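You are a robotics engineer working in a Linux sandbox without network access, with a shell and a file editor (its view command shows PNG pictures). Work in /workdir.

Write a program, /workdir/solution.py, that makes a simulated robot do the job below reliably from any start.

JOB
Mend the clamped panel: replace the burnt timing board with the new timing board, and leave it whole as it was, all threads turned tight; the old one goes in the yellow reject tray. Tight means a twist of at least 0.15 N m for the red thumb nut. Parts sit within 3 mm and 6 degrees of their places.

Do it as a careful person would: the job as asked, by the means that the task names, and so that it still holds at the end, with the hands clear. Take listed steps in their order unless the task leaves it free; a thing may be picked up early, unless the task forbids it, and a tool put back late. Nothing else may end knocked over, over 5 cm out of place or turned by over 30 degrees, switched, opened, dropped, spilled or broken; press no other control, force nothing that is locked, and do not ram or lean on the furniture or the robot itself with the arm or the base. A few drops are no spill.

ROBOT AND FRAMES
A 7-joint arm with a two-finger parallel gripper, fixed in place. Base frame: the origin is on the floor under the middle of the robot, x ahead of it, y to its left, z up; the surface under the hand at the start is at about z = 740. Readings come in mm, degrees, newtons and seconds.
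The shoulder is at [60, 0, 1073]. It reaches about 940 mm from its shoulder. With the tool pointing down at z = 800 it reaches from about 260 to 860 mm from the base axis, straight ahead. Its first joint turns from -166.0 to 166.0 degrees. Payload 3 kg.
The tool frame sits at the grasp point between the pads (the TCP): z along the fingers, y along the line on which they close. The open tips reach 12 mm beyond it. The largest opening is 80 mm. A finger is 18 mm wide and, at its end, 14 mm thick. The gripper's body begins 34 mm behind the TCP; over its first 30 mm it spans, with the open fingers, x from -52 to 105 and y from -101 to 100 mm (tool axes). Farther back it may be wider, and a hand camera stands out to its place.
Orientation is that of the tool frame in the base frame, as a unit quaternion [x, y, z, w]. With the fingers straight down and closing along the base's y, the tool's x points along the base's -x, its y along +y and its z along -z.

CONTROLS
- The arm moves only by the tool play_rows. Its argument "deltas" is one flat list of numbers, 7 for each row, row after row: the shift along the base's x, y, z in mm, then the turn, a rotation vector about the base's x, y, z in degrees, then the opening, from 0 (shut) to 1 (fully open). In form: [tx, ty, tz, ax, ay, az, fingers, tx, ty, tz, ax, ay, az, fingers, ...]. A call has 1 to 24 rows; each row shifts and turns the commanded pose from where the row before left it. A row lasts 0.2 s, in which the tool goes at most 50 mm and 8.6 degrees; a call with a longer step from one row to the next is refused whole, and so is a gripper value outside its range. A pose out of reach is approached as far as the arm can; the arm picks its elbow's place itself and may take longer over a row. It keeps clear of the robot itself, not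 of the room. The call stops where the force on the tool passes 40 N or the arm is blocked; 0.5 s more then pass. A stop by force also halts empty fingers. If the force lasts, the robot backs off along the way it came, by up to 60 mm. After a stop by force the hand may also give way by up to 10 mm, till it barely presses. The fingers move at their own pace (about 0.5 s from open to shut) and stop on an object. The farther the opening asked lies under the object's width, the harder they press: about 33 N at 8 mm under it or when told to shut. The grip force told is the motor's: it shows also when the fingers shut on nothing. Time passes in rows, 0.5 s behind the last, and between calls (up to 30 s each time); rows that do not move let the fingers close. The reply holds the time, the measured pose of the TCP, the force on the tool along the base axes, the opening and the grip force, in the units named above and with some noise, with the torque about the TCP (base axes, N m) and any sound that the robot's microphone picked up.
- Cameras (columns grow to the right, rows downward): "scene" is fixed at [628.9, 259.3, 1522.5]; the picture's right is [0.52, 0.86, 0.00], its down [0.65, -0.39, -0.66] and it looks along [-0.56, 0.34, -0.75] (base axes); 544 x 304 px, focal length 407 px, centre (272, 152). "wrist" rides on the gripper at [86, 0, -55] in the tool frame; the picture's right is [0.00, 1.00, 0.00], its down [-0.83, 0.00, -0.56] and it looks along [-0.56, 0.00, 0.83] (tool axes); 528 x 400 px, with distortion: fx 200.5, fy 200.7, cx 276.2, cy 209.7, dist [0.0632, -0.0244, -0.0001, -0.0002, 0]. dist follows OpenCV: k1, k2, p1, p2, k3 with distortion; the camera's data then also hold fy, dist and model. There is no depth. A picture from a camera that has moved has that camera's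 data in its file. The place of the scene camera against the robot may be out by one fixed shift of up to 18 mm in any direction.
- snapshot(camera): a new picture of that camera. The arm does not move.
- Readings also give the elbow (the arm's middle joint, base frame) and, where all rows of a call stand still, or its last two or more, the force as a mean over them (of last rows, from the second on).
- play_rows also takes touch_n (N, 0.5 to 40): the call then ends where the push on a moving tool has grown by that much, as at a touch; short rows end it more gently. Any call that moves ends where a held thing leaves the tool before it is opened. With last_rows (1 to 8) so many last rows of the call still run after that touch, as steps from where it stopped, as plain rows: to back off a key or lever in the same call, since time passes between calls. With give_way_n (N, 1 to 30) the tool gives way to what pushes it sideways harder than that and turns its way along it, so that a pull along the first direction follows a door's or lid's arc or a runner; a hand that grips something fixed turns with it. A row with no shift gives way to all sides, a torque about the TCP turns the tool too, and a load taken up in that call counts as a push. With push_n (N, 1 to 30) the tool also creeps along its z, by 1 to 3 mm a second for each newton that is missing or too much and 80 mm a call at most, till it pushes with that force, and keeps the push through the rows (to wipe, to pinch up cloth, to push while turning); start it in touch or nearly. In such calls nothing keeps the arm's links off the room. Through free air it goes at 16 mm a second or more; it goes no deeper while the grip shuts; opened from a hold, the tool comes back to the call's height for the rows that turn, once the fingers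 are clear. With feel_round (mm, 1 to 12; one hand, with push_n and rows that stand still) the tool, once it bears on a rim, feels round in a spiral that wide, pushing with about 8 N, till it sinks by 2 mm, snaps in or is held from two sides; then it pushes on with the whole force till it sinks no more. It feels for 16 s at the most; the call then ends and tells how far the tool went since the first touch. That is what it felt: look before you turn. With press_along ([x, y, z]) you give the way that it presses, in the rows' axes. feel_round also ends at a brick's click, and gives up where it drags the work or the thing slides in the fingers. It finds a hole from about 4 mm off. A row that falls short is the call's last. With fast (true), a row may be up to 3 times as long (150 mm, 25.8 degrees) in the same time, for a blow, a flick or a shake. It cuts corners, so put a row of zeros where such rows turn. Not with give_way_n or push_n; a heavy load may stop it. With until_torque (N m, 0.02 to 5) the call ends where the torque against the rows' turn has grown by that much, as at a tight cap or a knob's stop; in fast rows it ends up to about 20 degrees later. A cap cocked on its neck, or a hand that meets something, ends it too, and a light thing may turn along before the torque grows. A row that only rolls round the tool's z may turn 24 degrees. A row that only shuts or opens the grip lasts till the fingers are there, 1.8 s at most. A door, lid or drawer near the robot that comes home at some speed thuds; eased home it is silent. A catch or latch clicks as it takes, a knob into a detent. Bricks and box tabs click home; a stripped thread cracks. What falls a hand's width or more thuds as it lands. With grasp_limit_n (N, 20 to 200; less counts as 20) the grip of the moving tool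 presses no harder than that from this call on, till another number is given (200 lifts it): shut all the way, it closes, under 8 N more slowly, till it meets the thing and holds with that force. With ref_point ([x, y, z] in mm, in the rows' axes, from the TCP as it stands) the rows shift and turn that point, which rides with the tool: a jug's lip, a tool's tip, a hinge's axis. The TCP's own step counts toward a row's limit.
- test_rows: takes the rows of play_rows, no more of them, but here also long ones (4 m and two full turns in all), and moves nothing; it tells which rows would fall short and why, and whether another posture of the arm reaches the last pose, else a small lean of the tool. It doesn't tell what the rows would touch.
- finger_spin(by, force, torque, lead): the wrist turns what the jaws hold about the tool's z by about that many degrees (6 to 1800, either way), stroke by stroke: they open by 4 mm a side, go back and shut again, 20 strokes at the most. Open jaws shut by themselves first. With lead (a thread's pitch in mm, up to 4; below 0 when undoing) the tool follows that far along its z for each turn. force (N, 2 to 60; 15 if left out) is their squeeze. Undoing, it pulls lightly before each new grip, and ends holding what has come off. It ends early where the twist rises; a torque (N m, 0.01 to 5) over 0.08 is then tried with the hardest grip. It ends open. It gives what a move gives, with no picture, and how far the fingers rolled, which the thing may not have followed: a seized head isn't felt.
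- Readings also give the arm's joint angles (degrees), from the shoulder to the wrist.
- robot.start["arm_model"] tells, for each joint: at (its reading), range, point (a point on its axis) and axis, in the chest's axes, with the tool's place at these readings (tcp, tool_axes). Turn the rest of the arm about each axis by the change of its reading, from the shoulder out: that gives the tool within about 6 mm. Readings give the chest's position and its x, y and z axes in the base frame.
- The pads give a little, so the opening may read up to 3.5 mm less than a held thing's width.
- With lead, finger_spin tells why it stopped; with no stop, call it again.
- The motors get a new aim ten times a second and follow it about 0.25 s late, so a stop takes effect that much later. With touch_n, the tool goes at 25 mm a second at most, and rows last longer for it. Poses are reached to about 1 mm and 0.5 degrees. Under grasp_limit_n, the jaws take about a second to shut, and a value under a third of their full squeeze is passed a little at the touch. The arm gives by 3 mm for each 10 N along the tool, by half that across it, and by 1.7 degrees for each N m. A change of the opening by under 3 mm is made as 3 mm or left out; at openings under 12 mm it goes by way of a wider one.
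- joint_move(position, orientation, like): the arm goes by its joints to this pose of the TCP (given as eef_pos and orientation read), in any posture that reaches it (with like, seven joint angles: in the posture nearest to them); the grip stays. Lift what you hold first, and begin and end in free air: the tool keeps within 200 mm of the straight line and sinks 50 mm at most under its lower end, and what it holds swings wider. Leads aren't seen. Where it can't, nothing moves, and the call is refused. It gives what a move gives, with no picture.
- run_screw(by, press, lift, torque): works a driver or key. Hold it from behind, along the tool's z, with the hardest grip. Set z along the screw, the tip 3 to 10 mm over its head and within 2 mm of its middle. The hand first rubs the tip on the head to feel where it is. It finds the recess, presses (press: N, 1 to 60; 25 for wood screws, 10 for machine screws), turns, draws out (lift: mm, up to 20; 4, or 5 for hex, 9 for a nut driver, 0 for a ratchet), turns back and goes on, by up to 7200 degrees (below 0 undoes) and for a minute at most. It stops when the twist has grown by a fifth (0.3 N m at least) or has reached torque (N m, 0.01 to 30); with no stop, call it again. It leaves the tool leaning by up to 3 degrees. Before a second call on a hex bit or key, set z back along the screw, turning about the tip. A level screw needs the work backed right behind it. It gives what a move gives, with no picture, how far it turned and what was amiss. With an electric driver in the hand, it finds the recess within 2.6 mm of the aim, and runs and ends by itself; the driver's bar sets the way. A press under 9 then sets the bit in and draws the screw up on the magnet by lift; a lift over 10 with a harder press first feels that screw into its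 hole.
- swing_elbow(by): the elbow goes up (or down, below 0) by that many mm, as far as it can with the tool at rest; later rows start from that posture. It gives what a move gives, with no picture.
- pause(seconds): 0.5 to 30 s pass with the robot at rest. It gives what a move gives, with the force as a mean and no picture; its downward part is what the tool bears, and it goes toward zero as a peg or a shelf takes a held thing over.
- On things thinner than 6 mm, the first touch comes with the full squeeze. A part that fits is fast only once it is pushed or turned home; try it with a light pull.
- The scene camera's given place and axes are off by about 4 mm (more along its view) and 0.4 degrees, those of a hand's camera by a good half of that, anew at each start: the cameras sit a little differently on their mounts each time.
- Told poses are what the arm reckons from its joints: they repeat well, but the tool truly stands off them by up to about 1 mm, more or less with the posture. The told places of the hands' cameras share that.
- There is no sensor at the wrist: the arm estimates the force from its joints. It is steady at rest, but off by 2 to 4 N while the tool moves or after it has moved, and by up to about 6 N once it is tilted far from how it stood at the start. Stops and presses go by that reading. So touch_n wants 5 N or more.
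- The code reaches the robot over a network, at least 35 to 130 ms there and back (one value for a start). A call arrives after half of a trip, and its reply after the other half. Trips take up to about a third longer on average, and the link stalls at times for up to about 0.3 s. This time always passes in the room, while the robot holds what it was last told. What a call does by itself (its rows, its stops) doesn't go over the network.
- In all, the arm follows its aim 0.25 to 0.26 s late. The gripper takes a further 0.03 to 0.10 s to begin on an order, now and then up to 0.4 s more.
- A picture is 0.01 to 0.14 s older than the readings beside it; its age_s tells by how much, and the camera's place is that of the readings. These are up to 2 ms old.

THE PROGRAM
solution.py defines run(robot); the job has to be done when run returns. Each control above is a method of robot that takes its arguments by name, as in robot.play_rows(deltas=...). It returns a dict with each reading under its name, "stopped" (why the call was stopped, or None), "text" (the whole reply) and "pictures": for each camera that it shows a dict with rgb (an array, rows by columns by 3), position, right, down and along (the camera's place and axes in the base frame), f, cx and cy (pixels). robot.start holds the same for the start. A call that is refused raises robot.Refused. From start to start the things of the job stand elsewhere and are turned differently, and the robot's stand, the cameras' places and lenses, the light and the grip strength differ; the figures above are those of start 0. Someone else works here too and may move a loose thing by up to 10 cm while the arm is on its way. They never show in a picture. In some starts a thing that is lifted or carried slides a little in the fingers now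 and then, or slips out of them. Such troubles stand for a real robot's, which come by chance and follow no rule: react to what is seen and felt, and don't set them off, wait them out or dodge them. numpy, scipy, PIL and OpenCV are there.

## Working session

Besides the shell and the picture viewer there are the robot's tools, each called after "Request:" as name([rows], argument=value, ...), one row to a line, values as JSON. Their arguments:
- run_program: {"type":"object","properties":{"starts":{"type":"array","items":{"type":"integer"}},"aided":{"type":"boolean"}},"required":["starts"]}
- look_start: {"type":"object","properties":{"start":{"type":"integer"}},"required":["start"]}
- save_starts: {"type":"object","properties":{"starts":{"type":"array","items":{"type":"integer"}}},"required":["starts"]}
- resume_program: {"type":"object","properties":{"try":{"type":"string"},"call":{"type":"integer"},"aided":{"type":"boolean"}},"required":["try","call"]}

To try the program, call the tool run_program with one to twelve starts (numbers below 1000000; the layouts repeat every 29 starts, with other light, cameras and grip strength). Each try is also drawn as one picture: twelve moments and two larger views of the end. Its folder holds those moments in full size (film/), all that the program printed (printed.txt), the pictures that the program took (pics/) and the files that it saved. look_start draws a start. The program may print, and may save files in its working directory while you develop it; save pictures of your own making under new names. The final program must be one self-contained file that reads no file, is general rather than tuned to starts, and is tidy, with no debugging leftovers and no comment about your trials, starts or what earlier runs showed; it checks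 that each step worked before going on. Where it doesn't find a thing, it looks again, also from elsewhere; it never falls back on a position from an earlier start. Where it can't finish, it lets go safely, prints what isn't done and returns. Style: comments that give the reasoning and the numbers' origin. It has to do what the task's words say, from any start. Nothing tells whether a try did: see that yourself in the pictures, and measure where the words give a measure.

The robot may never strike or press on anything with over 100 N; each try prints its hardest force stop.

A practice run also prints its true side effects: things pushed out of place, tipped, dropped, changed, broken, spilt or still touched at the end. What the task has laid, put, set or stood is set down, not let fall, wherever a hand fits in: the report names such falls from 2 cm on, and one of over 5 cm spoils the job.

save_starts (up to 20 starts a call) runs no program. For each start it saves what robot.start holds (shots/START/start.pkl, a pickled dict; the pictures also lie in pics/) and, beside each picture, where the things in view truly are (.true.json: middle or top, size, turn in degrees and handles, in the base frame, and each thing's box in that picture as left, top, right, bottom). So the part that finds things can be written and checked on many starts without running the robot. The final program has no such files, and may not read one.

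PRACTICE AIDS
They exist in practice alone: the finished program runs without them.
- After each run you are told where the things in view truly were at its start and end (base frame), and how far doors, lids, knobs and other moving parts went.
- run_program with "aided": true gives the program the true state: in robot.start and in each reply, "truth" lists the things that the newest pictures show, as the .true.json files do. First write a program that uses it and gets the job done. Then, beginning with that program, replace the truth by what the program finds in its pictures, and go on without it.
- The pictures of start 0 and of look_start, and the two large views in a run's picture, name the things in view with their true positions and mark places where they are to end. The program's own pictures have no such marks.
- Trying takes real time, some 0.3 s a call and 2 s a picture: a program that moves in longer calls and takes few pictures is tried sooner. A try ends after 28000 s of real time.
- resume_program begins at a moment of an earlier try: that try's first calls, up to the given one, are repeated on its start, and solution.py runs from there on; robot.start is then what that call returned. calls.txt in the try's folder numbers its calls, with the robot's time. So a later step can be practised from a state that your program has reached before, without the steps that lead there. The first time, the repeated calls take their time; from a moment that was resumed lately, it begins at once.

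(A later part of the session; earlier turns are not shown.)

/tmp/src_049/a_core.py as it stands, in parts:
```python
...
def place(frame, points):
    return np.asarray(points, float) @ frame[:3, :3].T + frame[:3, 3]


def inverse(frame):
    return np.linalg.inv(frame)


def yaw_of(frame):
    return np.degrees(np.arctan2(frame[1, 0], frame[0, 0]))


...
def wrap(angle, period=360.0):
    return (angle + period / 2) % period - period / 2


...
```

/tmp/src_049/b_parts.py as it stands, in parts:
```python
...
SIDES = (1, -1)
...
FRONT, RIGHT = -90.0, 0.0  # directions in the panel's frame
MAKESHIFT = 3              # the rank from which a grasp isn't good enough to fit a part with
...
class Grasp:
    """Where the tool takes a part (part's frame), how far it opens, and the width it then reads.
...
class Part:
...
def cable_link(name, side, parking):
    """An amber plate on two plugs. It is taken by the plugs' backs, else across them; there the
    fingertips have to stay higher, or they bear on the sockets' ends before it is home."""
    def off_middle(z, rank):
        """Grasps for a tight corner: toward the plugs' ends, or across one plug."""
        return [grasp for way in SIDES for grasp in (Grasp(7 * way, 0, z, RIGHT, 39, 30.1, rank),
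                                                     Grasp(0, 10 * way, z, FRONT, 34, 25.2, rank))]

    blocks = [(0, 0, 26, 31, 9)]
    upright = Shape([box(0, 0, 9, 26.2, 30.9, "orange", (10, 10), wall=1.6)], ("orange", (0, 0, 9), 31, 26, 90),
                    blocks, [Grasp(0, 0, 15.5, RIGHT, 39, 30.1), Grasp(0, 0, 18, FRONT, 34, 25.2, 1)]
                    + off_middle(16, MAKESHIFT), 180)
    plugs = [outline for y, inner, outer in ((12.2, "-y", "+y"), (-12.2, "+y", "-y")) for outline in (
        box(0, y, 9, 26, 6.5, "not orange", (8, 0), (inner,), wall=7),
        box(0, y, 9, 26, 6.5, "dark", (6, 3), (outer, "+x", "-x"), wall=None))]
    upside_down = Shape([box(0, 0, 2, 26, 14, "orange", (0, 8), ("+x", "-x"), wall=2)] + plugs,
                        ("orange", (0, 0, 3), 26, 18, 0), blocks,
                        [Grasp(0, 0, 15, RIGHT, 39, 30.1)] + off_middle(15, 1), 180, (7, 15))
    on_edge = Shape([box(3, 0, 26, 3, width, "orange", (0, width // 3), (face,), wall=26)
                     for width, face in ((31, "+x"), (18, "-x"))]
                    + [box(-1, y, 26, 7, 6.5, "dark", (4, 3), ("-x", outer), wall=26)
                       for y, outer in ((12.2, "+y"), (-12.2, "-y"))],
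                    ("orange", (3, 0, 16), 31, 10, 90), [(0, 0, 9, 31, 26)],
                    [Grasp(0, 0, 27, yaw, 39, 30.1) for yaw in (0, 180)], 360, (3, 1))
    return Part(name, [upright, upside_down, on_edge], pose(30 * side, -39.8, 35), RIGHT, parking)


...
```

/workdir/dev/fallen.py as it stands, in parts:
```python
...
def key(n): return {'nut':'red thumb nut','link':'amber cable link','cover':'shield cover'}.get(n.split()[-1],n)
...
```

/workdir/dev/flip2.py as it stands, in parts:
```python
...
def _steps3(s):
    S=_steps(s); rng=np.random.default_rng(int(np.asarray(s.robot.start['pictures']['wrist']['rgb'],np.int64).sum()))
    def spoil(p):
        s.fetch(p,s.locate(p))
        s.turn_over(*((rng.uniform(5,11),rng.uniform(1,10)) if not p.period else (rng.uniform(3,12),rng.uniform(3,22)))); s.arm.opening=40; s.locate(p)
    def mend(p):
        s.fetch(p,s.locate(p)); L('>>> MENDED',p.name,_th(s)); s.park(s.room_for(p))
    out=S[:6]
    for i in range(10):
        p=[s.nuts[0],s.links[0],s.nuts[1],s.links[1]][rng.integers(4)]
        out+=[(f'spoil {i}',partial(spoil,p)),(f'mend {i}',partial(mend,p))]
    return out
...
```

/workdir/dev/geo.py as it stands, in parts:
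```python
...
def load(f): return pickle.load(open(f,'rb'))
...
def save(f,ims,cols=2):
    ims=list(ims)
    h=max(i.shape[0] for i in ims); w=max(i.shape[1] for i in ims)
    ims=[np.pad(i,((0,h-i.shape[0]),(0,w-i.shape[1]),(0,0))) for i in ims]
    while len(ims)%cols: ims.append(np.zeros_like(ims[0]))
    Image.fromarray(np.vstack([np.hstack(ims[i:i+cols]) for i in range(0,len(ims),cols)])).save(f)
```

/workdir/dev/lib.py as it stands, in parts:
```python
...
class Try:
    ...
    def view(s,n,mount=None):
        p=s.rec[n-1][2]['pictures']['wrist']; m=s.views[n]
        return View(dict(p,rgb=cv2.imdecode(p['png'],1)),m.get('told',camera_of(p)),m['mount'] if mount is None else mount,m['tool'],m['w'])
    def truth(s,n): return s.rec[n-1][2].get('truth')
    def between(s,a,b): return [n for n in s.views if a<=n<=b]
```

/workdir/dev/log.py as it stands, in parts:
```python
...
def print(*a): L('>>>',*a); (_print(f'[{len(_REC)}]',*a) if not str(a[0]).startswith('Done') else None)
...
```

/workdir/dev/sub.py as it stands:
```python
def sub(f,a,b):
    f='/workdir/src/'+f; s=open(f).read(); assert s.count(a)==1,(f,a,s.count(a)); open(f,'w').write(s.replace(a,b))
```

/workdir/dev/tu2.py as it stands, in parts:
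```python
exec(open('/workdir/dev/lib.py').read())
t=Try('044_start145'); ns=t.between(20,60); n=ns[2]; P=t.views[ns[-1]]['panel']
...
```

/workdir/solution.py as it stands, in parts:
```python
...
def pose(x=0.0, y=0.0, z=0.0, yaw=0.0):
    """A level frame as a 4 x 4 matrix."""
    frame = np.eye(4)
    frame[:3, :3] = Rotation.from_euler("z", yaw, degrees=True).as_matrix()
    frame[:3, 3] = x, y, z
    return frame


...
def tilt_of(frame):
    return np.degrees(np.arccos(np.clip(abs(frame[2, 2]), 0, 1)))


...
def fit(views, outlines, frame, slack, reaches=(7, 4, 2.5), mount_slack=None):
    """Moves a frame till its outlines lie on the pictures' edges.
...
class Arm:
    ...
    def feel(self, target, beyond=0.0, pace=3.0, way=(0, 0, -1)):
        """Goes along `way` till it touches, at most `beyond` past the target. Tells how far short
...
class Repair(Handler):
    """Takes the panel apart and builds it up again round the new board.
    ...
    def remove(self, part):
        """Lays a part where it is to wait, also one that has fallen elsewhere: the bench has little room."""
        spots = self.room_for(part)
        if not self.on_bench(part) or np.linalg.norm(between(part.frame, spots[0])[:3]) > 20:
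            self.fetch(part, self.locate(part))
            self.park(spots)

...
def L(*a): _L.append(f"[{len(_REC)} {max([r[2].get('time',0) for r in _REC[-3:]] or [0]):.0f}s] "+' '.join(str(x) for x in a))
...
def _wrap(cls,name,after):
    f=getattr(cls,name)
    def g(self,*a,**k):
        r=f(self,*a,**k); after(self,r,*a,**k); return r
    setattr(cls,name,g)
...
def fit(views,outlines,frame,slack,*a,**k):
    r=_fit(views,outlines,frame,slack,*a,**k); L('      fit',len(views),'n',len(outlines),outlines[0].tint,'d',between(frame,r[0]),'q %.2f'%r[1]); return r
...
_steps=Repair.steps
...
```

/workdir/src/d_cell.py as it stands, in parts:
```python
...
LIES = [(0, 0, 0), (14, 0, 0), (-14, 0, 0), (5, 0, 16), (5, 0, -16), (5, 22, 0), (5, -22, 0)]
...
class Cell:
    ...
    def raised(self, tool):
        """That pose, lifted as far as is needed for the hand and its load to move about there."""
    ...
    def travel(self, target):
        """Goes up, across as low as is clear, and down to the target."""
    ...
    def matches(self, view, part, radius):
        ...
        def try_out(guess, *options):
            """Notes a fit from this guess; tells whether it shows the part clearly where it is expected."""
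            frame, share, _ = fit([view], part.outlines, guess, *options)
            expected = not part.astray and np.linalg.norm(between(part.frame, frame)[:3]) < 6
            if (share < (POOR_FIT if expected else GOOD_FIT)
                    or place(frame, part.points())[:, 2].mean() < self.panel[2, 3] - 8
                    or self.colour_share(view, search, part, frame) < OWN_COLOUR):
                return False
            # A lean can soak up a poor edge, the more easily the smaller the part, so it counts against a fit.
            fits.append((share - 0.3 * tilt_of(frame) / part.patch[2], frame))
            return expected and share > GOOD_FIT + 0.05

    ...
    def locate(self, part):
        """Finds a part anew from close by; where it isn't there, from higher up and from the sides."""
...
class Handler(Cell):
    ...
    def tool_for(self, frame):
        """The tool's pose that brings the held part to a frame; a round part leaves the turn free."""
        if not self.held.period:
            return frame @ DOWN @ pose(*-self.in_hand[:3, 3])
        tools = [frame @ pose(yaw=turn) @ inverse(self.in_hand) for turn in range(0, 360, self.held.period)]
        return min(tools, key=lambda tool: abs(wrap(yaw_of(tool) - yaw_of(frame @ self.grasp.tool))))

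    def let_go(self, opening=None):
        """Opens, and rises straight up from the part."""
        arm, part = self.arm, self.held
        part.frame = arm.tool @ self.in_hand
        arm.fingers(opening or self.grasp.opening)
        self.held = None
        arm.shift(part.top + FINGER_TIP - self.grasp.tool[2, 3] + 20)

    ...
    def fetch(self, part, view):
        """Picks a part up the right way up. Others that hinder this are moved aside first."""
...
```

View /workdir/pics/m.png

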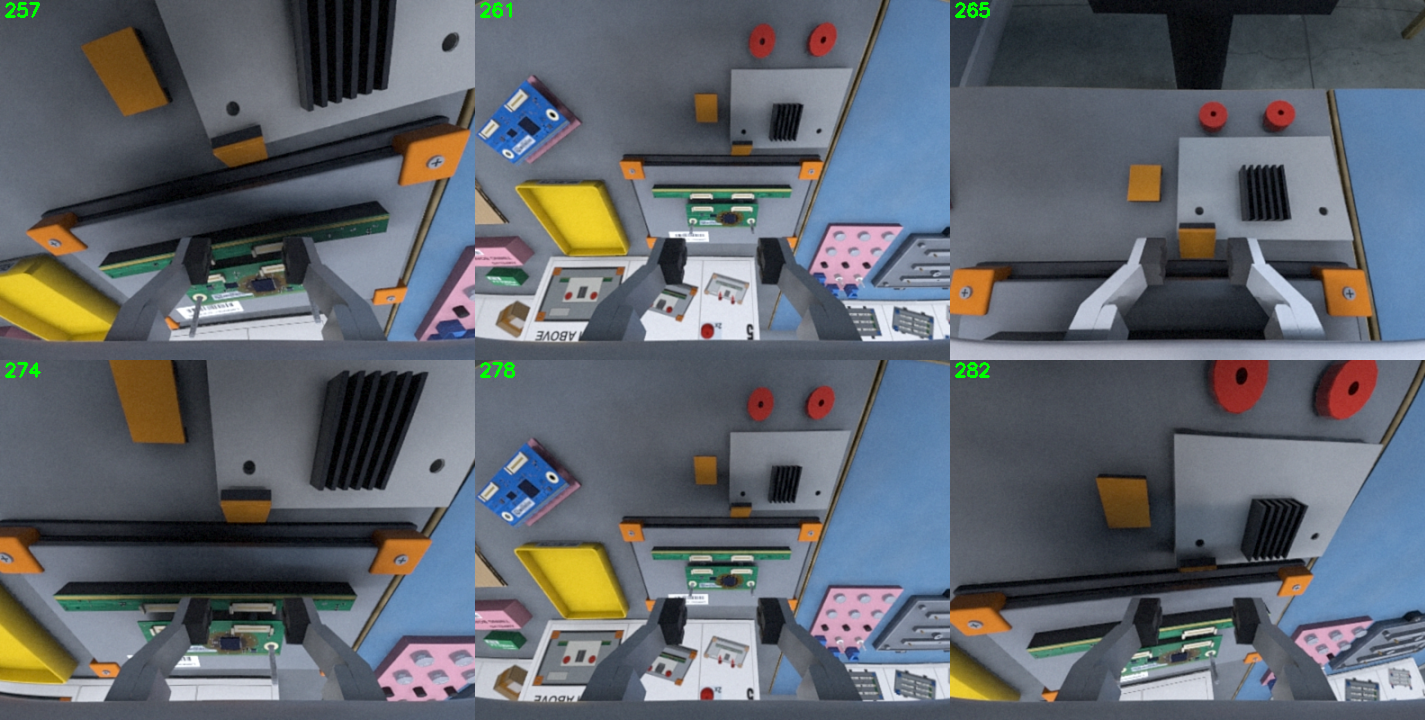

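```bash
cd /workdir; python - <<'EOF'
exec(open('dev/sub.py').read())
sub('b_parts.py','''    def off_middle(z, rank):
        """Grasps for a tight corner: toward the plugs' ends, or across one plug."""
        return [grasp for way in SIDES for grasp in (Grasp(7 * way, 0, z, RIGHT, 39, 30.1, rank),
                                                     Grasp(0, 10 * way, z, FRONT, 34, 25.2, rank))]
''','''    def off_middle(z, rank):
        """Grasps for a tight corner: toward the plugs' ends, or across one plug. A link that leans
        steeply on something is taken by its upper edge, with the hand 30 degrees nearer to upright."""
        for way in SIDES:
            yield Grasp(7 * way, 0, z, RIGHT, 39, 30.1, rank)
            yield Grasp(0, 10 * way, z, FRONT, 34, 25.2, rank)
        yield Grasp(-13, 0, 15.5, RIGHT, 39, 30.1, rank + 1, lean=(0, 30))
        yield Grasp(0, 16, 15.5, FRONT, 34, 25.2, rank + 1, lean=(0, 30))
''')
sub('b_parts.py','''                    blocks, [Grasp(0, 0, 15.5, RIGHT, 39, 30.1), Grasp(0, 0, 18, FRONT, 34, 25.2, 1)]
                    + off_middle(16, MAKESHIFT), 180)''','''                    blocks, [Grasp(0, 0, 15.5, RIGHT, 39, 30.1), Grasp(0, 0, 18, FRONT, 34, 25.2, 1),
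                             *off_middle(16, MAKESHIFT)], 180)''')
sub('b_parts.py','''[Grasp(0, 0, 15, RIGHT, 39, 30.1)] + off_middle(15, 1), 180''','''[Grasp(0, 0, 15, RIGHT, 39, 30.1), *off_middle(15, 1)], 180''')
EOF
cat > dev/tu10.py <<'EOF'
src=open('/workdir/dev/tu6.py').read().split('J=jobs_of')[0]; exec(src)
J=[]
for name,lo,hi in (('050_start209',218,300),('051_start210',253,294),('051_start215',337,400),('051_start208',370,410),('051_start212',274,360),('050_start213',236,270),('051_start206',389,400)):
    t=Try(name); txt=open(f'/workdir/runs/{name}/log.txt').read()
    for m in re.finditer(r'\[(\d+) \d+s\] located (.*?link) \[',txt):
        n=int(m[1]); part=m[2]
        if not lo<=n<=hi: continue
        V=t.views[n]; T=[x for x in t.truth(n) or [] if key(part) in x['name'] and 'centre' in x and 20<x['tilt']<160]
        if T: J.append(dict(run=name,n=n,part=part,pic=t.rec[n-1][2]['pictures']['wrist'],V=V,x=T[0]))
if os.environ.get('STEEP'): LIES+=[(5,0,45),(5,0,-45),(5,45,0),(5,-45,0)]
from multiprocessing import Pool
R=Pool(2).map(two,J); pickle.dump(R,open('/workdir/dev/tu10.pkl','wb'))
for d in R:
    M=d['M']; out=[]
    for i in range(3):
        m=M[M[:,0]==i] if len(M) else M
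        if len(m):
            sh=m[:,1]+0.3*m[:,2]/[31,26,31][i]; k=np.argmax(sh); out.append('%d: q%.2f t%.0f g%.0f e%.0f'%(i,sh[k],m[k,2],-m[k,3],np.hypot(*m[k,5:7])))
    print(d['run'][-3:],d['n'],d['tilt'],' | '.join(out))
EOF
python dev/tu10.py > /tmp/a.txt; STEEP=1 python dev/tu10.py > /tmp/b.txt; paste -d'#' /tmp/a.txt <(cut -d' ' -f4- /tmp/b.txt) | awk 'NR%2==1' | cut -c1-190
```

```text
209 224 44 0: q0.98 t42 g6 e1 | 1: q0.70 t48 g43 e40 | 2: q0.80 t22 g-6 e10#0: q0.98 t42 g6 e1 | 1: q0.70 t48 g43 e40 | 2: q0.80 t22 g-6 e10
209 237 44 0: q0.98 t42 g6 e1 | 1: q0.66 t48 g44 e41 | 2: q0.70 t11 g-2 e14#0: q0.98 t42 g6 e1 | 1: q0.66 t48 g44 e41 | 2: q0.70 t11 g-2 e14
209 250 44 0: q0.98 t42 g7 e1 | 1: q0.58 t6 g26 e15 | 2: q0.70 t11 g0 e13#0: q0.98 t42 g7 e1 | 1: q0.72 t48 g44 e41 | 2: q0.70 t11 g0 e13
209 263 44 0: q0.97 t42 g6 e1 | 1: q0.64 t48 g43 e41 | 2: q0.67 t13 g1 e14#0: q1.00 t42 g6 e1 | 1: q0.64 t48 g43 e41 | 2: q0.73 t49 g12 e6
209 276 44 0: q1.00 t42 g7 e1 | 1: q0.62 t49 g44 e42 | 2: q0.73 t12 g1 e13#0: q1.00 t42 g7 e1 | 1: q0.64 t49 g44 e41 | 2: q0.73 t12 g1 e13
209 297 44 0: q1.00 t42 g6 e1 | 1: q0.68 t48 g44 e41 | 2: q0.80 t22 g-5 e10#0: q1.00 t42 g6 e1 | 1: q0.68 t48 g44 e41 | 2: q0.80 t22 g-5 e10
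210 263 49 0: q0.98 t47 g-1 e1 | 1: q0.54 t7 g13 e5 | 2: q0.70 t11 g1 e17#0: q0.98 t47 g-1 e1 | 1: q0.54 t7 g13 e5 | 2: q0.73 t43 g9 e5
210 280 49 0: q0.95 t47 g-1 e1 | 1: q0.56 t7 g13 e5 | 2: q0.73 t14 g-1 e14#0: q0.97 t47 g-0 e1 | 1: q0.58 t52 g39 e40 | 2: q0.73 t14 g-1 e14
210 293 49 0: q1.00 t47 g-0 e1 | 1: q0.58 t12 g8 e13 | 2: q0.67 t11 g1 e17#0: q1.00 t47 g-0 e1 | 1: q0.58 t12 g8 e13 | 2: q0.67 t40 g18 e14
215 343 38 0: q0.97 t37 g1 e1 | 1: q0.57 t20 g-9 e20 | 2: q0.63 t10 g-3 e12#0: q0.97 t37 g1 e1 | 1: q0.57 t20 g-9 e20 | 2: q0.63 t10 g-3 e12
215 357 38 0: q0.98 t37 g1 e1 | 1: q0.55 t14 g14 e7 | 2: q0.57 t13 g-6 e10#0: q0.98 t37 g1 e1 | 1: q0.56 t69 g8 e2 | 2: q0.63 t54 g12 e8
215 375 38 0: q1.00 t36 g1 e1 | 1: q0.55 t18 g-10 e22 | 2: q0.70 t11 g-2 e12#0: q1.00 t36 g1 e1 | 1: q0.55 t18 g-10 e22 | 2: q0.70 t11 g-2 e12
215 389 38 0: q1.00 t36 g1 e1 | 1: q0.59 t19 g-9 e21 | 2: q0.77 t15 g-3 e12#0: q1.00 t36 g1 e1 | 1: q0.59 t19 g-9 e21 | 2: q0.77 t15 g-3 e12
208 376 158 0: q0.90 t22 g-7 e10 | 1: q0.91 t20 g1 e2 | 2: q0.53 t9 g-0 e6#0: q0.90 t22 g-7 e10 | 1: q0.91 t20 g1 e2 | 2: q0.63 t33 g-4 e7
208 389 158 0: q0.90 t23 g-7 e10 | 1: q0.93 t20 g1 e2 | 2: q0.70 t3 g-5 e6#0: q0.90 t23 g-7 e10 | 1: q0.93 t20 g1 e2 | 2: q0.70 t3 g-5 e6
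208 402 158 0: q0.72 t58 g-8 e11 | 1: q0.79 t21 g2 e1 | 2: q0.63 t28 g14 e18#0: q0.72 t58 g-8 e11 | 1: q0.79 t21 g2 e1 | 2: q0.67 t28 g10 e15
212 341 23 0: q1.00 t23 g4 e1 | 1: q0.55 t19 g8 e11#0: q1.00 t23 g4 e1 | 1: q0.55 t19 g8 e11
212 357 23 0: q1.00 t22 g5 e1 | 1: q0.55 t10 g-6 e16 | 2: q0.83 t65 g3 e1#0: q1.00 t22 g5 e1 | 1: q0.59 t60 g-4 e15 | 2: q0.83 t65 g3 e1
213 244 55 0: q0.93 t53 g-1 e1 | 1: q0.59 t20 g19 e14#0: q0.97 t53 g-0 e1 | 1: q0.59 t20 g19 e14
213 264 55 0: q1.00 t53 g3 e0 | 1: q0.54 t21 g11 e15 | 2: q0.60 t36 g8 e4#0: q1.00 t53 g3 e0 | 1: q0.54 t21 g11 e15 | 2: q0.60 t36 g8 e4
```

```bash
cd /workdir; python dev/tu10.py >/dev/null; cat > dev/tu11.py <<'EOF'
import pickle,numpy as np,itertools
D=[d for d in pickle.load(open('/workdir/dev/tu6.pkl','rb')) if len(d['M'])]; E=pickle.load(open('/workdir/dev/tu10.pkl','rb'))
def ev(D,cap,steep):
    a=b=c=e=0
    for d in D:
        M=d['M']; L=np.array({'nut':[29,29,25],'link':[31,26,31]}[d['part']])[M[:,0].astype(int)]
        share=M[:,1]+0.3*M[:,2]/L
        s=share-0.3*np.minimum(M[:,2],cap)/L-0.03*np.clip(abs(M[:,3])-1.5,0,steep)-0.06*(M[:,0]>0)
        m=M[np.argmax(s)]; w=int(m[0]); t=d['tilt']; want=0 if t<75 else 2 if t<100 else 1
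        a+= want==0 and w>0; b+= want>0 and w==0; c+= want>0 and w>0 and w!=want
        e+= w==want and abs(m[2]-[t,180-t,abs(t-90)][w])>10
    return int(a),int(b),int(c),int(e)
for cap,st in itertools.product((90,25,20,15,12),(6,4,3)): print(cap,st,ev(D,cap,st),ev(E,cap,st),len(E))
EOF
python dev/tu11.py
```

```text
90 6 (6, 1, 9, 8) (15, 2, 0, 2) 39
90 4 (6, 4, 8, 8) (14, 2, 0, 4) 39
90 3 (6, 5, 8, 8) (11, 2, 0, 7) 39
25 6 (6, 1, 9, 8) (2, 2, 0, 1) 39
25 4 (6, 4, 8, 8) (0, 2, 0, 3) 39
25 3 (6, 5, 8, 8) (0, 2, 0, 3) 39
20 6 (6, 1, 9, 6) (0, 2, 0, 1) 39
20 4 (6, 6, 8, 5) (0, 2, 0, 4) 39
20 3 (6, 7, 8, 6) (0, 2, 0, 4) 39
15 6 (6, 2, 8, 5) (0, 0, 0, 1) 39
15 4 (6, 6, 7, 5) (0, 0, 0, 3) 39
15 3 (6, 9, 6, 5) (0, 2, 0, 3) 39
12 6 (10, 2, 7, 6) (0, 0, 0, 1) 39
12 4 (10, 9, 5, 6) (0, 0, 0, 3) 39
12 3 (10, 14, 5, 5) (0, 2, 0, 3) 39
```

```bash
cd /workdir; python - <<'EOF'
exec(open('dev/sub.py').read())
sub('d_cell.py','''            # A lean can soak up a poor edge, the more easily the smaller the part, so it counts against a fit.
            fits.append((share - 0.3 * tilt_of(frame) / part.patch[2], frame))''','''            # A slight lean can soak up a poor edge, the more easily the smaller the part, so it counts against a fit.
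            fits.append((share - 0.3 * min(tilt_of(frame), 15) / part.patch[2], frame))''')
EOF
python dev/fallen.py 2>&1 | grep -v "start61.*link"; python dev/f9.py | head -8; cat dev/mkf.sh dev/fl2.py
cat > dev/flip3.py <<'EOF'

_wrap(Cell,'locate',lambda s,r,p: L('SHAPE',p.name,[x is p.shape for x in p.shapes].index(True)))
def _steps3(s):
    S=_steps(s); rng=np.random.default_rng(int(np.asarray(s.robot.start['pictures']['wrist']['rgb'],np.int64).sum()))
    def spoil(p):
        s.fetch(p,s.locate(p))
        x,y,z=[(rng.uniform(-70,70),rng.uniform(-72,-64),40),(rng.uniform(-90,-15),rng.uniform(-120,-108),38),(rng.uniform(0,70),rng.uniform(-112,-100),38),(rng.uniform(-60,60),rng.uniform(18,26),45)][rng.integers(4)]
        t=s.tool_for(s.panel@pose(x,y,z,rng.uniform(-35,35))) if p.period else s.panel@pose(x,y,z,FRONT)@s.grasp.tool
        s.travel(s.raised(t)); s.arm.feel(t); s.let_go(s.grasp.width+10); p.frame=s.panel@pose(x,y,15); p.astray=True; s.arm.opening=40; s.locate(p)
    def mend(p):
        s.remove(p); L('>>> MENDED',p.name)
    out=S[:6]
    for i in range(10):
        p=[s.nuts[0],s.links[0],s.links[0],s.links[1],s.links[1]][rng.integers(5)]
        out+=[(f'spoil {i}',partial(spoil,p)),(f'mend {i}',partial(mend,p))]
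    return out
Repair.steps=_steps3
EOF
dev/mk.sh; cat dev/flip3.py >> solution.py
```

```text
034_start58 169 0 left thumb nut tilt 0 e 2.8 dt 15
034_start65 230 1 left cable link tilt 0 e 42.8 dt 3
034_start66 98 0 right thumb nut tilt 0 e 3.0 dt 15
034_start68 178 0 left thumb nut tilt 0 NONE
034_start68 180 1 left thumb nut tilt 0 NONE
034_start68 182 2 left thumb nut tilt 0 NONE
035_start76 301 2 new timing board tilt 0 e 4.0 dt 1
17 of 134 mean time 1.4
028_start11 24 board/new disc [4.2 2.2 0.4]
028_start16 323 nut [ 3.2 12.5  0. ]
028_start30 394 nut [1.3 9.5 0. ]
028_start39 298 link [8.7 0.5 0.4]
028_start42 327 nut [ 2.4 10.2  0. ]
cover 38 median [1.2  0.57 0.22] max [1.96 2.42 1.16]
link 73 median [0.97 2.   0.23] max [2.38 4.16 1.26]
tray 13 median [1.08 0.03 0.06] max [1.69 0.06 0.62]
cd /workdir; dev/mk.sh 2>/dev/null; cat dev/flip2.py >> solution.py; sed -i 's/^def print(\*a): L(.>>>.,\*a); .*/def print(*a): L(">>>",*a)/' solution.py; python -c "import ast;ast.parse(open('/workdir/solution.py').read())"
import sys,re,glob
for f in sorted(glob.glob(f'/workdir/runs/{sys.argv[1]}_*/log.txt')):
    out=[]; on=False; tilt=None
    for l in open(f):
        if 'Done: take off the left cable link' in l: on=True
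        if not on: continue
        m=re.search(r'located .* tilt (\d+)',l)
        if m: tilt=m[1]
        m=re.search(r'SHAPE \w+ \w+ (\w)\w+ (\d)',l)
        if m and not (tilt=='0' and m[2]=='0'): x=f'{m[1]}{tilt}:{m[2]}'; (out and out[-1]==x) or out.append(x)
        m=re.search(r'>>> (While trying to \w+ \d: (.*)|MENDED.*tilt (\d+)|Stopped: (.{30}))',l)
        if m: out.append('T' if 'wrong way' in l else f'ok{m[3]} |' if m[3] else '<'+(m[2] or m[4])[-22:]+'>')
    print(f.split('/')[-2],' '.join(out))
```

Request:
run_program(starts=[232,234,239,244], aided=true)

```text
start 232: the program ran to its end; ended at 964 s after 571 calls; force stops 5, the hardest at 40 N; side effects: none; picture: runs/052_start232/film.png
truly, at the start (base frame, mm): new timing board middle [318.0, 466.0, 761.0], turned -12.0 degrees; shield cover middle [80.0, 591.0, 789.0], turned 0.0 degrees; red thumb nut middle [33.0, 613.0, 797.0], turned 0.0 degrees; red thumb nut middle [127.0, 613.0, 797.0], turned 0.0 degrees; yellow reject tray top [320.0, 633.0, 744.0], turned 180.0 degrees; board rest middle [318.0, 466.0, 749.0], turned -12.0 degrees; small brown carton left bottom flap middle [530.0, 443.0, 748.0], turned to 0.0 degrees (shut 90.0, open 0.0); small brown carton front bottom flap middle [565.0, 439.0, 742.0], turned to 0.0 degrees (shut 90.0, open 0.0); small brown carton left wall middle [530.0, 523.0, 748.0], turned to 2.0 degrees (shut 90.0, open 0.0); small brown carton middle [565.0, 523.0, 742.0], turned 0.0 degrees; small brown carton left top flap middle [530.0, 603.0, 748.0], turned to 0.0 degrees (shut 90.0, open 0.0)
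truly, at the end (base frame, mm): new timing board middle [318.0, 466.0, 761.0], turned -12.0 degrees; shield cover middle [7.0, 452.0, 755.0], turned 0.0 degrees; amber cable link middle [140.0, 448.0, 744.0], turned 90.0 degrees; amber cable link middle [101.0, 648.0, 775.0], turned -179.0 degrees; red thumb nut middle [-18.0, 386.0, 747.0], turned -41.0 degrees; red thumb nut middle [42.0, 385.0, 747.0], turned -16.0 degrees; burnt timing board middle [80.0, 603.0, 775.0], turned 0.0 degrees; yellow reject tray top [320.0, 633.0, 744.0], turned 180.0 degrees; timing board leaflet middle [147.0, 933.0, 873.0], turned 2.0 degrees; yellow reject tray middle [320.0, 633.0, 751.0], turned 0.0 degrees; corner guide middle [-138.0, 803.0, 760.0], turned 0.0 degrees; corner guide middle [-138.0, 848.0, 760.0], turned 0.0 degrees; clear lens middle [-138.0, 713.0, 755.0], turned 180.0 degrees; clear lens middle [-138.0, 668.0, 755.0], turned 180.0 degrees; diffuser post middle [-182.0, 803.0, 760.0], turned 180.0 degrees; corner guide middle [-182.0, 848.0, 760.0], turned 0.0 degrees
truly, parts that move: small brown carton left bottom flap turns from 90 (shut) to 0 (open) degrees: 0 at the start, 0 to 0 on the way, 0 at the end; small brown carton front bottom flap turns from 90 (shut) to 0 (open) degrees: 0 at the start, 0 to 0 on the way, 0 at the end; small brown carton left wall turns from 90 (shut) to 0 (open) degrees: 2 at the start, 2 to 2 on the way, 2 at the end; small brown carton left top flap turns from 90 (shut) to 0 (open) degrees: 0 at the start, 0 to 0 on the way, 0 at the end; small brown carton front top flap turns from 90 (shut) to 0 (open) degrees: 0 at the start, 0 to 0 on the way, 0 at the end
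[287] While trying to mend 1: the right cable link lay the wrong way up.
[346] While trying to mend 2: it slipped out of the fingers.
[386] While trying to mend 3: the right thumb nut lay the wrong way up.
[439] While trying to mend 4: the right cable link lay the wrong way up.
[490] While trying to mend 5: the left cable link lay the wrong way up.
[532] While trying to spoil 6: the arm didn't get there.
[571] Stopped: the right cable link wasn't found. Not done: spoil 6; mend 6; spoil 7; mend 7; spoil 8; mend 8; spoil 9; mend 9.
end

start 234: the program ran to its end; ended at 925 s after 535 calls; force stops 0; side effects: none; picture: runs/052_start234/film.png
truly, at the start (base frame, mm): new timing board middle [647.0, 212.0, 761.0], turned -13.0 degrees; shield cover middle [546.0, 503.0, 789.0], turned -45.0 degrees; amber cable link middle [511.0, 511.0, 780.0], turned -45.0 degrees; amber cable link middle [554.0, 469.0, 780.0], turned -45.0 degrees; red thumb nut middle [528.0, 552.0, 797.0], turned -45.0 degrees; red thumb nut middle [594.0, 485.0, 797.0], turned -45.0 degrees; yellow reject tray top [745.0, 363.0, 744.0], turned 135.0 degrees
truly, at the end (base frame, mm): new timing board middle [647.0, 212.0, 761.0], turned -13.0 degrees; shield cover middle [396.0, 458.0, 755.0], turned -45.0 degrees; amber cable link middle [488.0, 423.0, 749.0], turned -93.0 degrees; amber cable link middle [422.0, 374.0, 744.0], turned 136.0 degrees; red thumb nut middle [330.0, 429.0, 747.0], turned -90.0 degrees; red thumb nut middle [370.0, 385.0, 747.0], turned -68.0 degrees; burnt timing board middle [554.0, 511.0, 775.0], turned -45.0 degrees; yellow reject tray top [745.0, 363.0, 744.0], turned 135.0 degrees; board rest middle [647.0, 212.0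, 749.0], turned -13.0 degrees; yellow reject tray middle [745.0, 363.0, 751.0], turned -45.0 degrees; clear lens middle [477.0, 743.0, 755.0], turned 135.0 degrees; timing board leaflet middle [800.0, 599.0, 873.0], turned -49.0 degrees; pink parts mat middle [478.0, 806.0, 745.0], turned -45.0 degrees
truly, parts that move: small brown carton left bottom flap turns from 90 (shut) to 0 (open) degrees: 0 at the start, 0 to 0 on the way, 0 at the end; small brown carton left wall turns from 90 (shut) to 0 (open) degrees: 2 at the start, 2 to 2 on the way, 2 at the end; small brown carton left top flap turns from 90 (shut) to 0 (open) degrees: 0 at the start, 0 to 0 on the way, 0 at the end; small brown carton front bottom flap turns from 90 (shut) to 0 (open) degrees: 0 at the start, 0 to 0 on the way, 0 at the end; small brown carton front top flap turns from 90 (shut) to 0 (open) degrees: 0 at the start, 0 to 0 on the way, 0 at the end
[253] While trying to mend 0: the left cable link lay the wrong way up.
[307] While trying to mend 1: the right thumb nut lay the wrong way up.
[327] While trying to mend 1: the right thumb nut lay the wrong way up.
[357] While trying to spoil 2: it slipped out of the fingers.
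[389] While trying to mend 2: the fingers came down on something.
[403] While trying to mend 2: the fingers came down on something.
[418] While trying to mend 2: the fingers came down on something.
[434] While trying to mend 2: the fingers came down on something.
[448] While trying to mend 2: the fingers came down on something.
[463] While trying to mend 2: the fingers came down on something.
[478] While trying to mend 2: the fingers came down on something.
[493] While trying to mend 2: the fingers came down on something.
[508] While trying to mend 2: the fingers came down on something.
[533] While trying to mend 2: it slipped out of the fingers.
[535] Stopped: it went wrong ten times. Not done: mend 2; spoil 3; mend 3; spoil 4; mend 4; spoil 5; mend 5; spoil 6; mend 6; spoil 7; mend 7; spoil 8; mend 8; spoil 9; mend 9.
end

start 239: the program ran to its end; ended at 794 s after 433 calls; force stops 0; side effects: none; picture: runs/052_start239/film.png
truly, at the start (base frame, mm): new timing board middle [271.0, 523.0, 761.0], turned 31.0 degrees; shield cover middle [30.0, 641.0, 789.0], turned 0.0 degrees; amber cable link middle [0.0, 623.0, 780.0], turned 0.0 degrees; amber cable link middle [60.0, 623.0, 780.0], turned 0.0 degrees; red thumb nut middle [-17.0, 663.0, 797.0], turned 0.0 degrees; red thumb nut middle [77.0, 663.0, 797.0], turned 0.0 degrees; yellow reject tray top [270.0, 683.0, 744.0], turned -180.0 degrees; small brown carton left bottom flap middle [480.0, 493.0, 748.0], turned to 0.0 degrees (shut 90.0, open 0.0); small brown carton front bottom flap middle [515.0, 489.0, 742.0], turned to 0.0 degrees (shut 90.0, open 0.0); board rest middle [271.0, 523.0, 749.0], turned 31.0 degrees; small brown carton left wall middle [480.0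, 573.0, 748.0], turned to 2.0 degrees (shut 90.0, open 0.0); small brown carton back bottom flap middle [665.0, 489.0, 751.0], turned to 0.0 degrees (shut 90.0, open 0.0); small brown carton left top flap middle [480.0, 653.0, 748.0], turned to 0.0 degrees (shut 90.0, open 0.0); small brown carton front top flap middle [515.0, 657.0, 742.0], turned to 0.0 degrees (shut 90.0, open 0.0); small brown carton back wall middle [665.0, 573.0, 751.0], turned to 178.0 degrees (shut 90.0, open 0.0)
truly, at the end (base frame, mm): new timing board middle [271.0, 523.0, 761.0], turned 31.0 degrees; shield cover middle [116.0, 483.0, 755.0], turned 90.0 degrees; amber cable link middle [-32.0, 560.0, 755.0], turned 0.0 degrees; amber cable link middle [48.0, 499.0, 744.0], turned 0.0 degrees; red thumb nut middle [-71.0, 438.0, 747.0], turned -44.0 degrees; red thumb nut middle [-11.0, 437.0, 747.0], turned -45.0 degrees; burnt timing board middle [30.0, 653.0, 775.0], turned 0.0 degrees; yellow reject tray top [270.0, 683.0, 744.0], turned -180.0 degrees; clear lens middle [-188.0, 718.0, 755.0], turned -180.0 degrees; clear lens middle [-188.0, 763.0, 755.0], turned -180.0 degrees; board rest middle [271.0, 523.0, 749.0], turned 31.0 degrees; clear lens middle [-232.0, 763.0, 755.0], turned -180.0 degrees; yellow reject tray middle [270.0, 683.0, 751.0], turned 0.0 degrees; pink parts mat middle [-232.0, 808.0, 745.0], turned 0.0 degrees; corner guide middle [-188.0, 853.0, 760.0], turned 0.0 degrees; timing board leaflet middle [173.0, 889.0, 873.0], turned -1.0 degrees
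truly, parts that move: small brown carton left bottom flap turns from 90 (shut) to 0 (open) degrees: 0 at the start, 0 to 0 on the way, 0 at the end; small brown carton front bottom flap turns from 90 (shut) to 0 (open) degrees: 0 at the start, 0 to 0 on the way, 0 at the end; small brown carton left wall turns from 90 (shut) to 0 (open) degrees: 2 at the start, 2 to 2 on the way, 2 at the end; small brown carton back bottom flap turns from 90 (shut) to 0 (open) degrees: 0 at the start, 0 to 0 on the way, 0 at the end; small brown carton left top flap turns from 90 (shut) to 0 (open) degrees: 0 at the start, 0 to 0 on the way, 0 at the end; small brown carton front top flap turns from 90 (shut) to 0 (open) degrees: 0 at the start, 0 to 0 on the way, 0 at the end; small brown carton back wall turns from 90 (shut) to 0 (open) degrees: 178 at the start, 178 to 178 on the way, 178 at the end
[253] While trying to mend 0: the right cable link lay the wrong way up.
[270] While trying to mend 0: the fingers came down on something.
[323] While trying to mend 1: the right cable link lay the wrong way up.
[397] While trying to mend 2: the left cable link has moved.
[433] Stopped: the left cable link wasn't found. Not done: mend 2; spoil 3; mend 3; spoil 4; mend 4; spoil 5; mend 5; spoil 6; mend 6; spoil 7; mend 7; spoil 8; mend 8; spoil 9; mend 9.
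end

start 244: the program ran to its end; ended at 758 s after 418 calls; force stops 0; side effects: none; picture: runs/052_start244/film.png
truly, at the start (base frame, mm): new timing board middle [250.0, 462.0, 761.0], turned -9.0 degrees; shield cover middle [80.0, 641.0, 789.0], turned 0.0 degrees; amber cable link middle [50.0, 623.0, 780.0], turned 0.0 degrees; amber cable link middle [110.0, 623.0, 780.0], turned 0.0 degrees; red thumb nut middle [33.0, 663.0, 797.0], turned 0.0 degrees; red thumb nut middle [127.0, 663.0, 797.0], turned 0.0 degrees; yellow reject tray top [320.0, 683.0, 744.0], turned -180.0 degrees; small brown carton left bottom flap middle [530.0, 493.0, 748.0], turned to 0.0 degrees (shut 90.0, open 0.0); small brown carton front bottom flap middle [565.0, 489.0, 742.0], turned to 0.0 degrees (shut 90.0, open 0.0); board rest middle [250.0, 462.0, 749.0], turned -9.0 degrees
truly, at the end (base frame, mm): new timing board middle [250.0, 462.0, 761.0], turned -9.0 degrees; shield cover middle [7.0, 502.0, 755.0], turned 0.0 degrees; amber cable link middle [-10.0, 561.0, 755.0], turned 0.0 degrees; amber cable link middle [99.0, 498.0, 744.0], turned 1.0 degrees; red thumb nut middle [-19.0, 437.0, 747.0], turned -41.0 degrees; red thumb nut middle [40.0, 437.0, 747.0], turned -42.0 degrees; burnt timing board middle [80.0, 653.0, 775.0], turned 0.0 degrees; yellow reject tray top [320.0, 683.0, 744.0], turned -180.0 degrees; clear lens middle [-138.0, 718.0, 755.0], turned -180.0 degrees; clear lens middle [-138.0, 763.0, 755.0], turned -180.0 degrees; clear lens middle [-182.0, 718.0, 755.0], turned -180.0 degrees; clear lens middle [-182.0, 763.0, 755.0], turned -180.0 degrees; clear lens middle [-226.0, 718.0, 755.0], turned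 -180.0 degrees; clear lens middle [-226.0, 763.0, 755.0], turned -180.0 degrees; corner guide middle [-138.0, 853.0, 760.0], turned 0.0 degrees; pink parts mat middle [-182.0, 808.0, 745.0], turned 0.0 degrees
truly, parts that move: small brown carton left bottom flap turns from 90 (shut) to 0 (open) degrees: 0 at the start, 0 to 0 on the way, 0 at the end; small brown carton front bottom flap turns from 90 (shut) to 0 (open) degrees: 0 at the start, 0 to 0 on the way, 0 at the end; small brown carton left wall turns from 90 (shut) to 0 (open) degrees: 2 at the start, 2 to 2 on the way, 2 at the end; small brown carton left top flap turns from 90 (shut) to 0 (open) degrees: 0 at the start, 0 to 0 on the way, 0 at the end; small brown carton front top flap turns from 90 (shut) to 0 (open) degrees: 0 at the start, 0 to 0 on the way, 0 at the end
[253] While trying to mend 0: the fingers shut at 0 mm.
[293] While trying to mend 0: the fingers came down on something.
[330] While trying to mend 0: the fingers came down on something.
[362] While trying to mend 0: the left cable link has moved.
[383] While trying to mend 0: the fingers came down on something.
[418] Stopped: the left cable link wasn't found. Not done: mend 0; spoil 1; mend 1; spoil 2; mend 2; spoil 3; mend 3; spoil 4; mend 4; spoil 5; mend 5; spoil 6; mend 6; spoil 7; mend 7; spoil 8; mend 8; spoil 9; mend 9.
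end
```

```bash
cd /workdir; python dev/fl2.py 052; grep TRUTH runs/052_*/log.txt | sed 's/.*start//; s/.log.*TRUTH//' | python -c "
import sys
for l in sys.stdin: print(l[:3],[x for x in eval(l[3:]) if 'link' in x[0]])"; grep -v "      fit" runs/052_start232/log.txt | grep -B2 "40 N" | sed 's/  */ /g' | cut -c1-170 | head -24; grep -v "      fit" runs/052_start234/log.txt | awk -F'[][ ]' '$2>=370 && $2<=420' | grep -E "located|feel" | sed 's/  */ /g' | cut -c1-150 | tail -6;  python - <<'EOF'
exec(open('/workdir/dev/lib.py').read())
ims=[]
for nm,a,b in (('052_start232',533,545),('052_start234',380,389),('052_start244',240,253)):
  t=Try(nm)
  for n in t.between(a,b)[-3:]:
    im=cv2.resize((255*(t.view(n).rgb/255)**.8).astype(np.uint8),None,fx=.8,fy=.8,interpolation=cv2.INTER_AREA); cv2.putText(im,nm[-3:]+':'+str(n),(4,16),0,.6,(0,255,0),2); ims.append(im)
save('pics/m.png',ims,3)
EOF
```

```text
052_start232 l33:0 l180:1 T l39:0 <ed out of the fingers.> n180:1 T l180:1 T l180:1 T < arm didn't get there.> <t cable link wasn't fo>
052_start234 l138:1 T n90:2 T n180:1 T <ed out of the fingers.> l13:0 <ame down on something.> l13:0 <ame down on something.> l13:0 <ame down on something.> l13:0 <ame down on something.> l13:0 <ame down on something.> l13:0 <ame down on something.> l13:0 <ame down on something.> l13:0 <ame down on something.> l13:0 <ame down on something.> l13:0 <ed out of the fingers.> <wrong ten times. Not d>
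052_start239 l180:1 T <ame down on something.> l180:1 T l132:1 l132:0 < cable link has moved.> < cable link wasn't fou>
052_start244 l130:1 < fingers shut at 0 mm.> l130:0 <ame down on something.> l130:0 <ame down on something.> l130:0 < cable link has moved.> l130:2 <ame down on something.> l130:0 < cable link wasn't fou>
232 []
234 [(' link', [15.0, -119.0, 9.0], 22), (' link', [18.0, -165.0, 6.0], 1)]
239 [(' link', [-61.0, -103.0, 15.0], 132), (' link', [19.0, -163.0, 4.0], 0)]
244 [(' link', [-90.0, -102.0, 14.0], 130), (' link', [18.0, -165.0, 3.0], 0)]
[519 840s] holds right cable link g 0 tilt 0 w 30.1 in [ 0.2 0.3 15.1] sight [-1.1 0.3 14.5 1.6 1.9] TRUE in hand [0.5 0.3 9.7] yaw -180 tilt 2
[522 848s] feel short -0.4 p [100.8 634.8 800.4] F [-1.2, -1.7, -0.4]
[527 860s] . {} p [131.4, 758.4, 837.2] F [-0.1, -1.5, 1.5] Tz -0.01 w 40.1 stopped in row 8: the force on the tool passed its limit at 40 N (the [] 
[529 863s] . {} p [141.9, 791.8, 811.4] F [1.6, -1.7, -0.5] Tz 0.01 w 40.1 stopped in row 6: the force on the tool passed its limit at 40 N (the [] 
[531 866s] . {} p [140.4, 788.6, 798.2] F [-0.1, -2.3, -0.5] Tz -0.03 w 40.1 stopped in row 5: the force on the tool passed its limit at 40 N (the [] 
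[532 866s] >>> While trying to spoil 6: the arm didn't get there.
[536 876s] . {} p [148.4, 786.4, 801.6] F [0.8, -0.5, 0.5] Tz -0.03 w 40.1 stopped in row 6: the force on the tool passed its limit at 40 N (the [] 
[538 878s] . {} p [148.4, 787.3, 799.9] F [0.2, -2.6, 0.9] Tz 0.07 w 40.1 stopped in row 4: the force on the tool passed its limit at 40 N (the [] 
[394 634s] located left cable link [ 17.03 -118.32 3.57 -50.97 13.27] | est-true [-0.3 -0.84 -1.04] true yaw -96.0 tilt 13
[398 646s] located left cable link [ 17.13 -118.15 3.5 -51.07 13.31] | est-true [-0.12 -0.79 -1.1 ] true yaw -96.0 tilt 13
[403 652s] feel short 2.8 p [486.4 418.3 764.4] F [-1.3, -1.2, 2.7]
[408 661s] located left cable link [ 17.21 -119. 2.27 -50.89 9.51] | est-true [-0.49 -1.2 -2.28] true yaw -96.0 tilt 13
[412 673s] located left cable link [ 17.02 -118.94 2.63 -50.98 10.02] | est-true [-0.62 -1.05 -1.92] true yaw -96.0 tilt 13
[418 680s] feel short 4.9 p [496.7 416.9 766.4] F [-1.0, -2.2, 2.7]
```

View /workdir/pics/m.png

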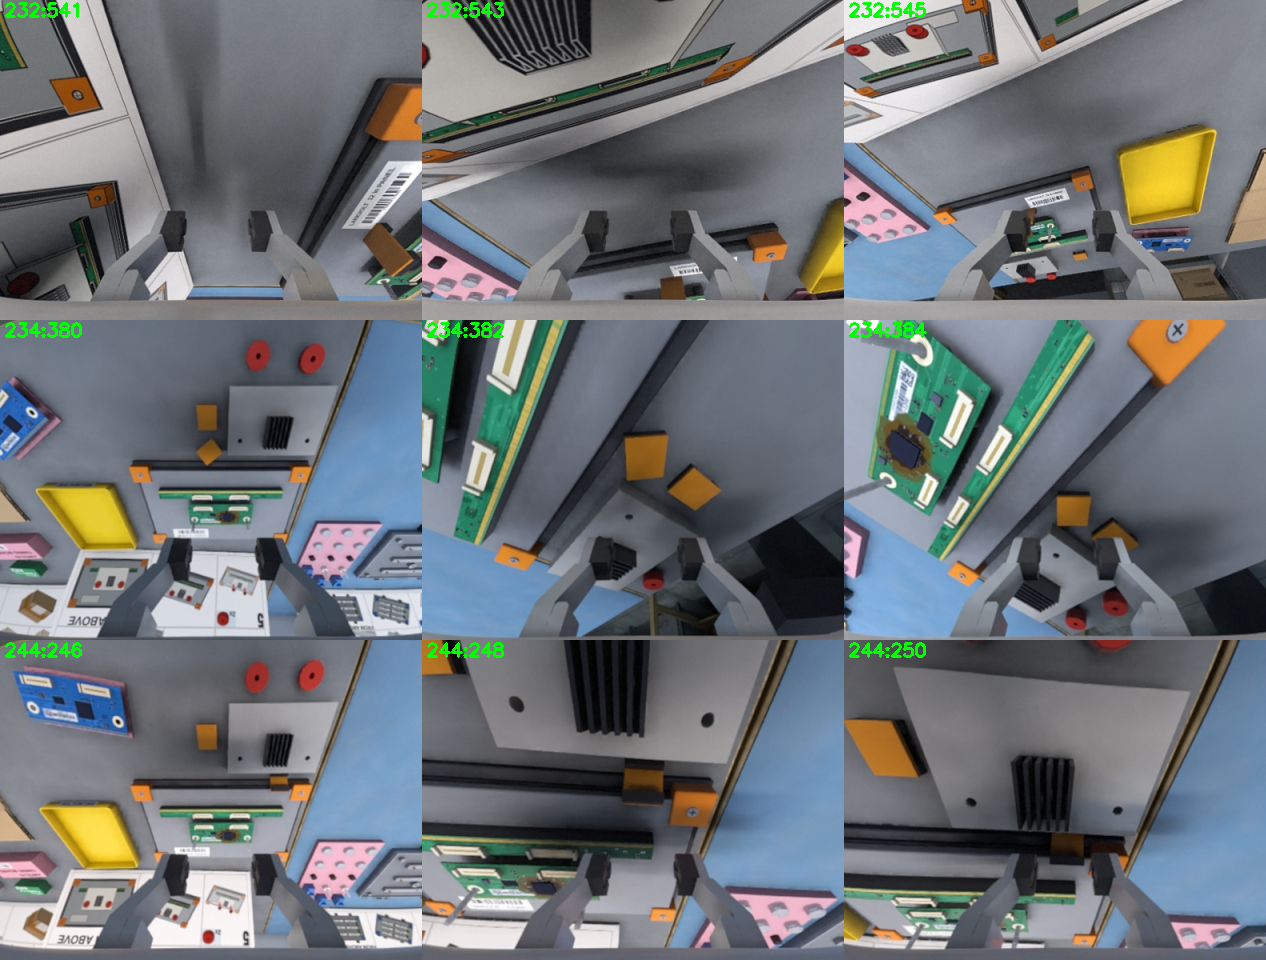

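```bash
cd /workdir; grep "      fit" runs/052_start232/log.txt | awk -F'[][ ]' '$2==526' | awk '$NF>0.5' | sort -k1,1 | tail -3 | cut -c1-120; python - <<'EOF'
exec(open('/workdir/dev/lib.py').read())
t=Try('052_start232')
for n in t.between(524,545):
    V=t.views[n]; print(n,place(inverse(V['panel']),V['parts']['right cable link'][:3,3]).round(),place(inverse(V['panel']),V['tool'][:3,3]).round(),round(yaw_of(V['tool'])))
seen=set()
for f in sorted(glob.glob('/workdir/runs/04[34]_*/rec.pkl')):
    t=Try(f.split('/')[-2]); P=t.views[max(t.views)]['panel']
    for n in sorted(t.views)[::-1]:
        T=[x for x in t.truth(n) or [] if 'leaflet' in x['name']]
        if T: x=T[0]; print(place(inverse(P),x['centre']).round().tolist(),x['size'],round(wrap(x['yaw']-yaw_of(P))),x.get('tilt'),end=' ; '); break
    ys=[place(inverse(P),r['eef_pos']) for nm,k,r in t.rec if 'eef_pos' in r and r['eef_pos'][2]<1000]
    print('max y',round(max(y[1] for y in ys)))
EOF
```

```text
[526 854s]       fit 1 n 5 orange d [  5.54   5.05  -2.26 -14.81 -11.   -21.67] q 0.68
[526 854s]       fit 1 n 5 orange d [  5.84   2.76  -0.19 -18.77  -3.94 -19.8 ] q 0.59
[526 854s]       fit 1 n 5 orange d [ 1.2   3.1  -1.74 -6.47  0.42 -4.77] q 0.61
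526 [21. 22. 15.] [ 21.  64. 173.] -90
535 [107. 214.  -1.] [ 63. 177. 152.] -22
541 [133. 361.   3.] [ 68. 174.  54.] 0
543 [ 48. 279.   2.] [ 29. 176.  51.] 72
545 [ 48. 279.   2.] [119. 145. 154.] 72
[111.0, 227.0, 132.0] [420.0, 193.0, 265.0] -4 0 ; max y 43
[122.0, 294.0, 132.0] [420.0, 193.0, 265.0] -13 0 ; max y 30
[118.0, 277.0, 132.0] [420.0, 193.0, 265.0] 10 0 ; max y 30
[129.0, 288.0, 133.0] [420.0, 193.0, 265.0] -17 0 ; max y 39
[146.0, 229.0, 132.0] [420.0, 193.0, 265.0] -2 0 ; max y 62
[104.0, 293.0, 134.0] [420.0, 193.0, 265.0] 4 0 ; max y 53
[84.0, 246.0, 133.0] [420.0, 193.0, 265.0] 5 0 ; max y 49
[142.0, 257.0, 134.0] [420.0, 193.0, 265.0] -4 0 ; max y 48
[119.0, 260.0, 132.0] [420.0, 193.0, 265.0] -6 0 ; max y 54
[87.0, 251.0, 132.0] [420.0, 193.0, 265.0] 5 0 ; max y 63
[142.0, 246.0, 133.0] [420.0, 193.0, 265.0] -6 0 ; max y 55
[84.0, 285.0, 133.0] [420.0, 193.0, 265.0] 7 0 ; max y 62
[73.0, 250.0, 133.0] [420.0, 193.0, 265.0] 2 0 ; max y 61
[111.0, 230.0, 132.0] [420.0, 193.0, 265.0] -1 0 ; max y 62
[112.0, 226.0, 132.0] [420.0, 193.0, 265.0] -4 0 ; max y 41
[149.0, 262.0, 133.0] [420.0, 193.0, 265.0] -4 0 ; max y 60
[93.0, 261.0, 133.0] [420.0, 193.0, 265.0] -13 0 ; max y 63
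[154.0, 236.0, 134.0] [420.0, 193.0, 265.0] 0 0 ; max y 59
[115.0, 262.0, 133.0] [420.0, 193.0, 265.0] -5 0 ; max y 40
[141.0, 227.0, 132.0] [420.0, 193.0, 265.0] -1 0 ; max y 63
[95.0, 278.0, 132.0] [420.0, 193.0, 265.0] 13 0 ; max y 62
[121.0, 294.0, 133.0] [420.0, 193.0, 265.0] -13 0 ; max y 30
[121.0, 277.0, 132.0] [420.0, 193.0, 265.0] 10 0 ; max y 30
[128.0, 289.0, 133.0] [420.0, 193.0, 265.0] -17 0 ; max y 41
```

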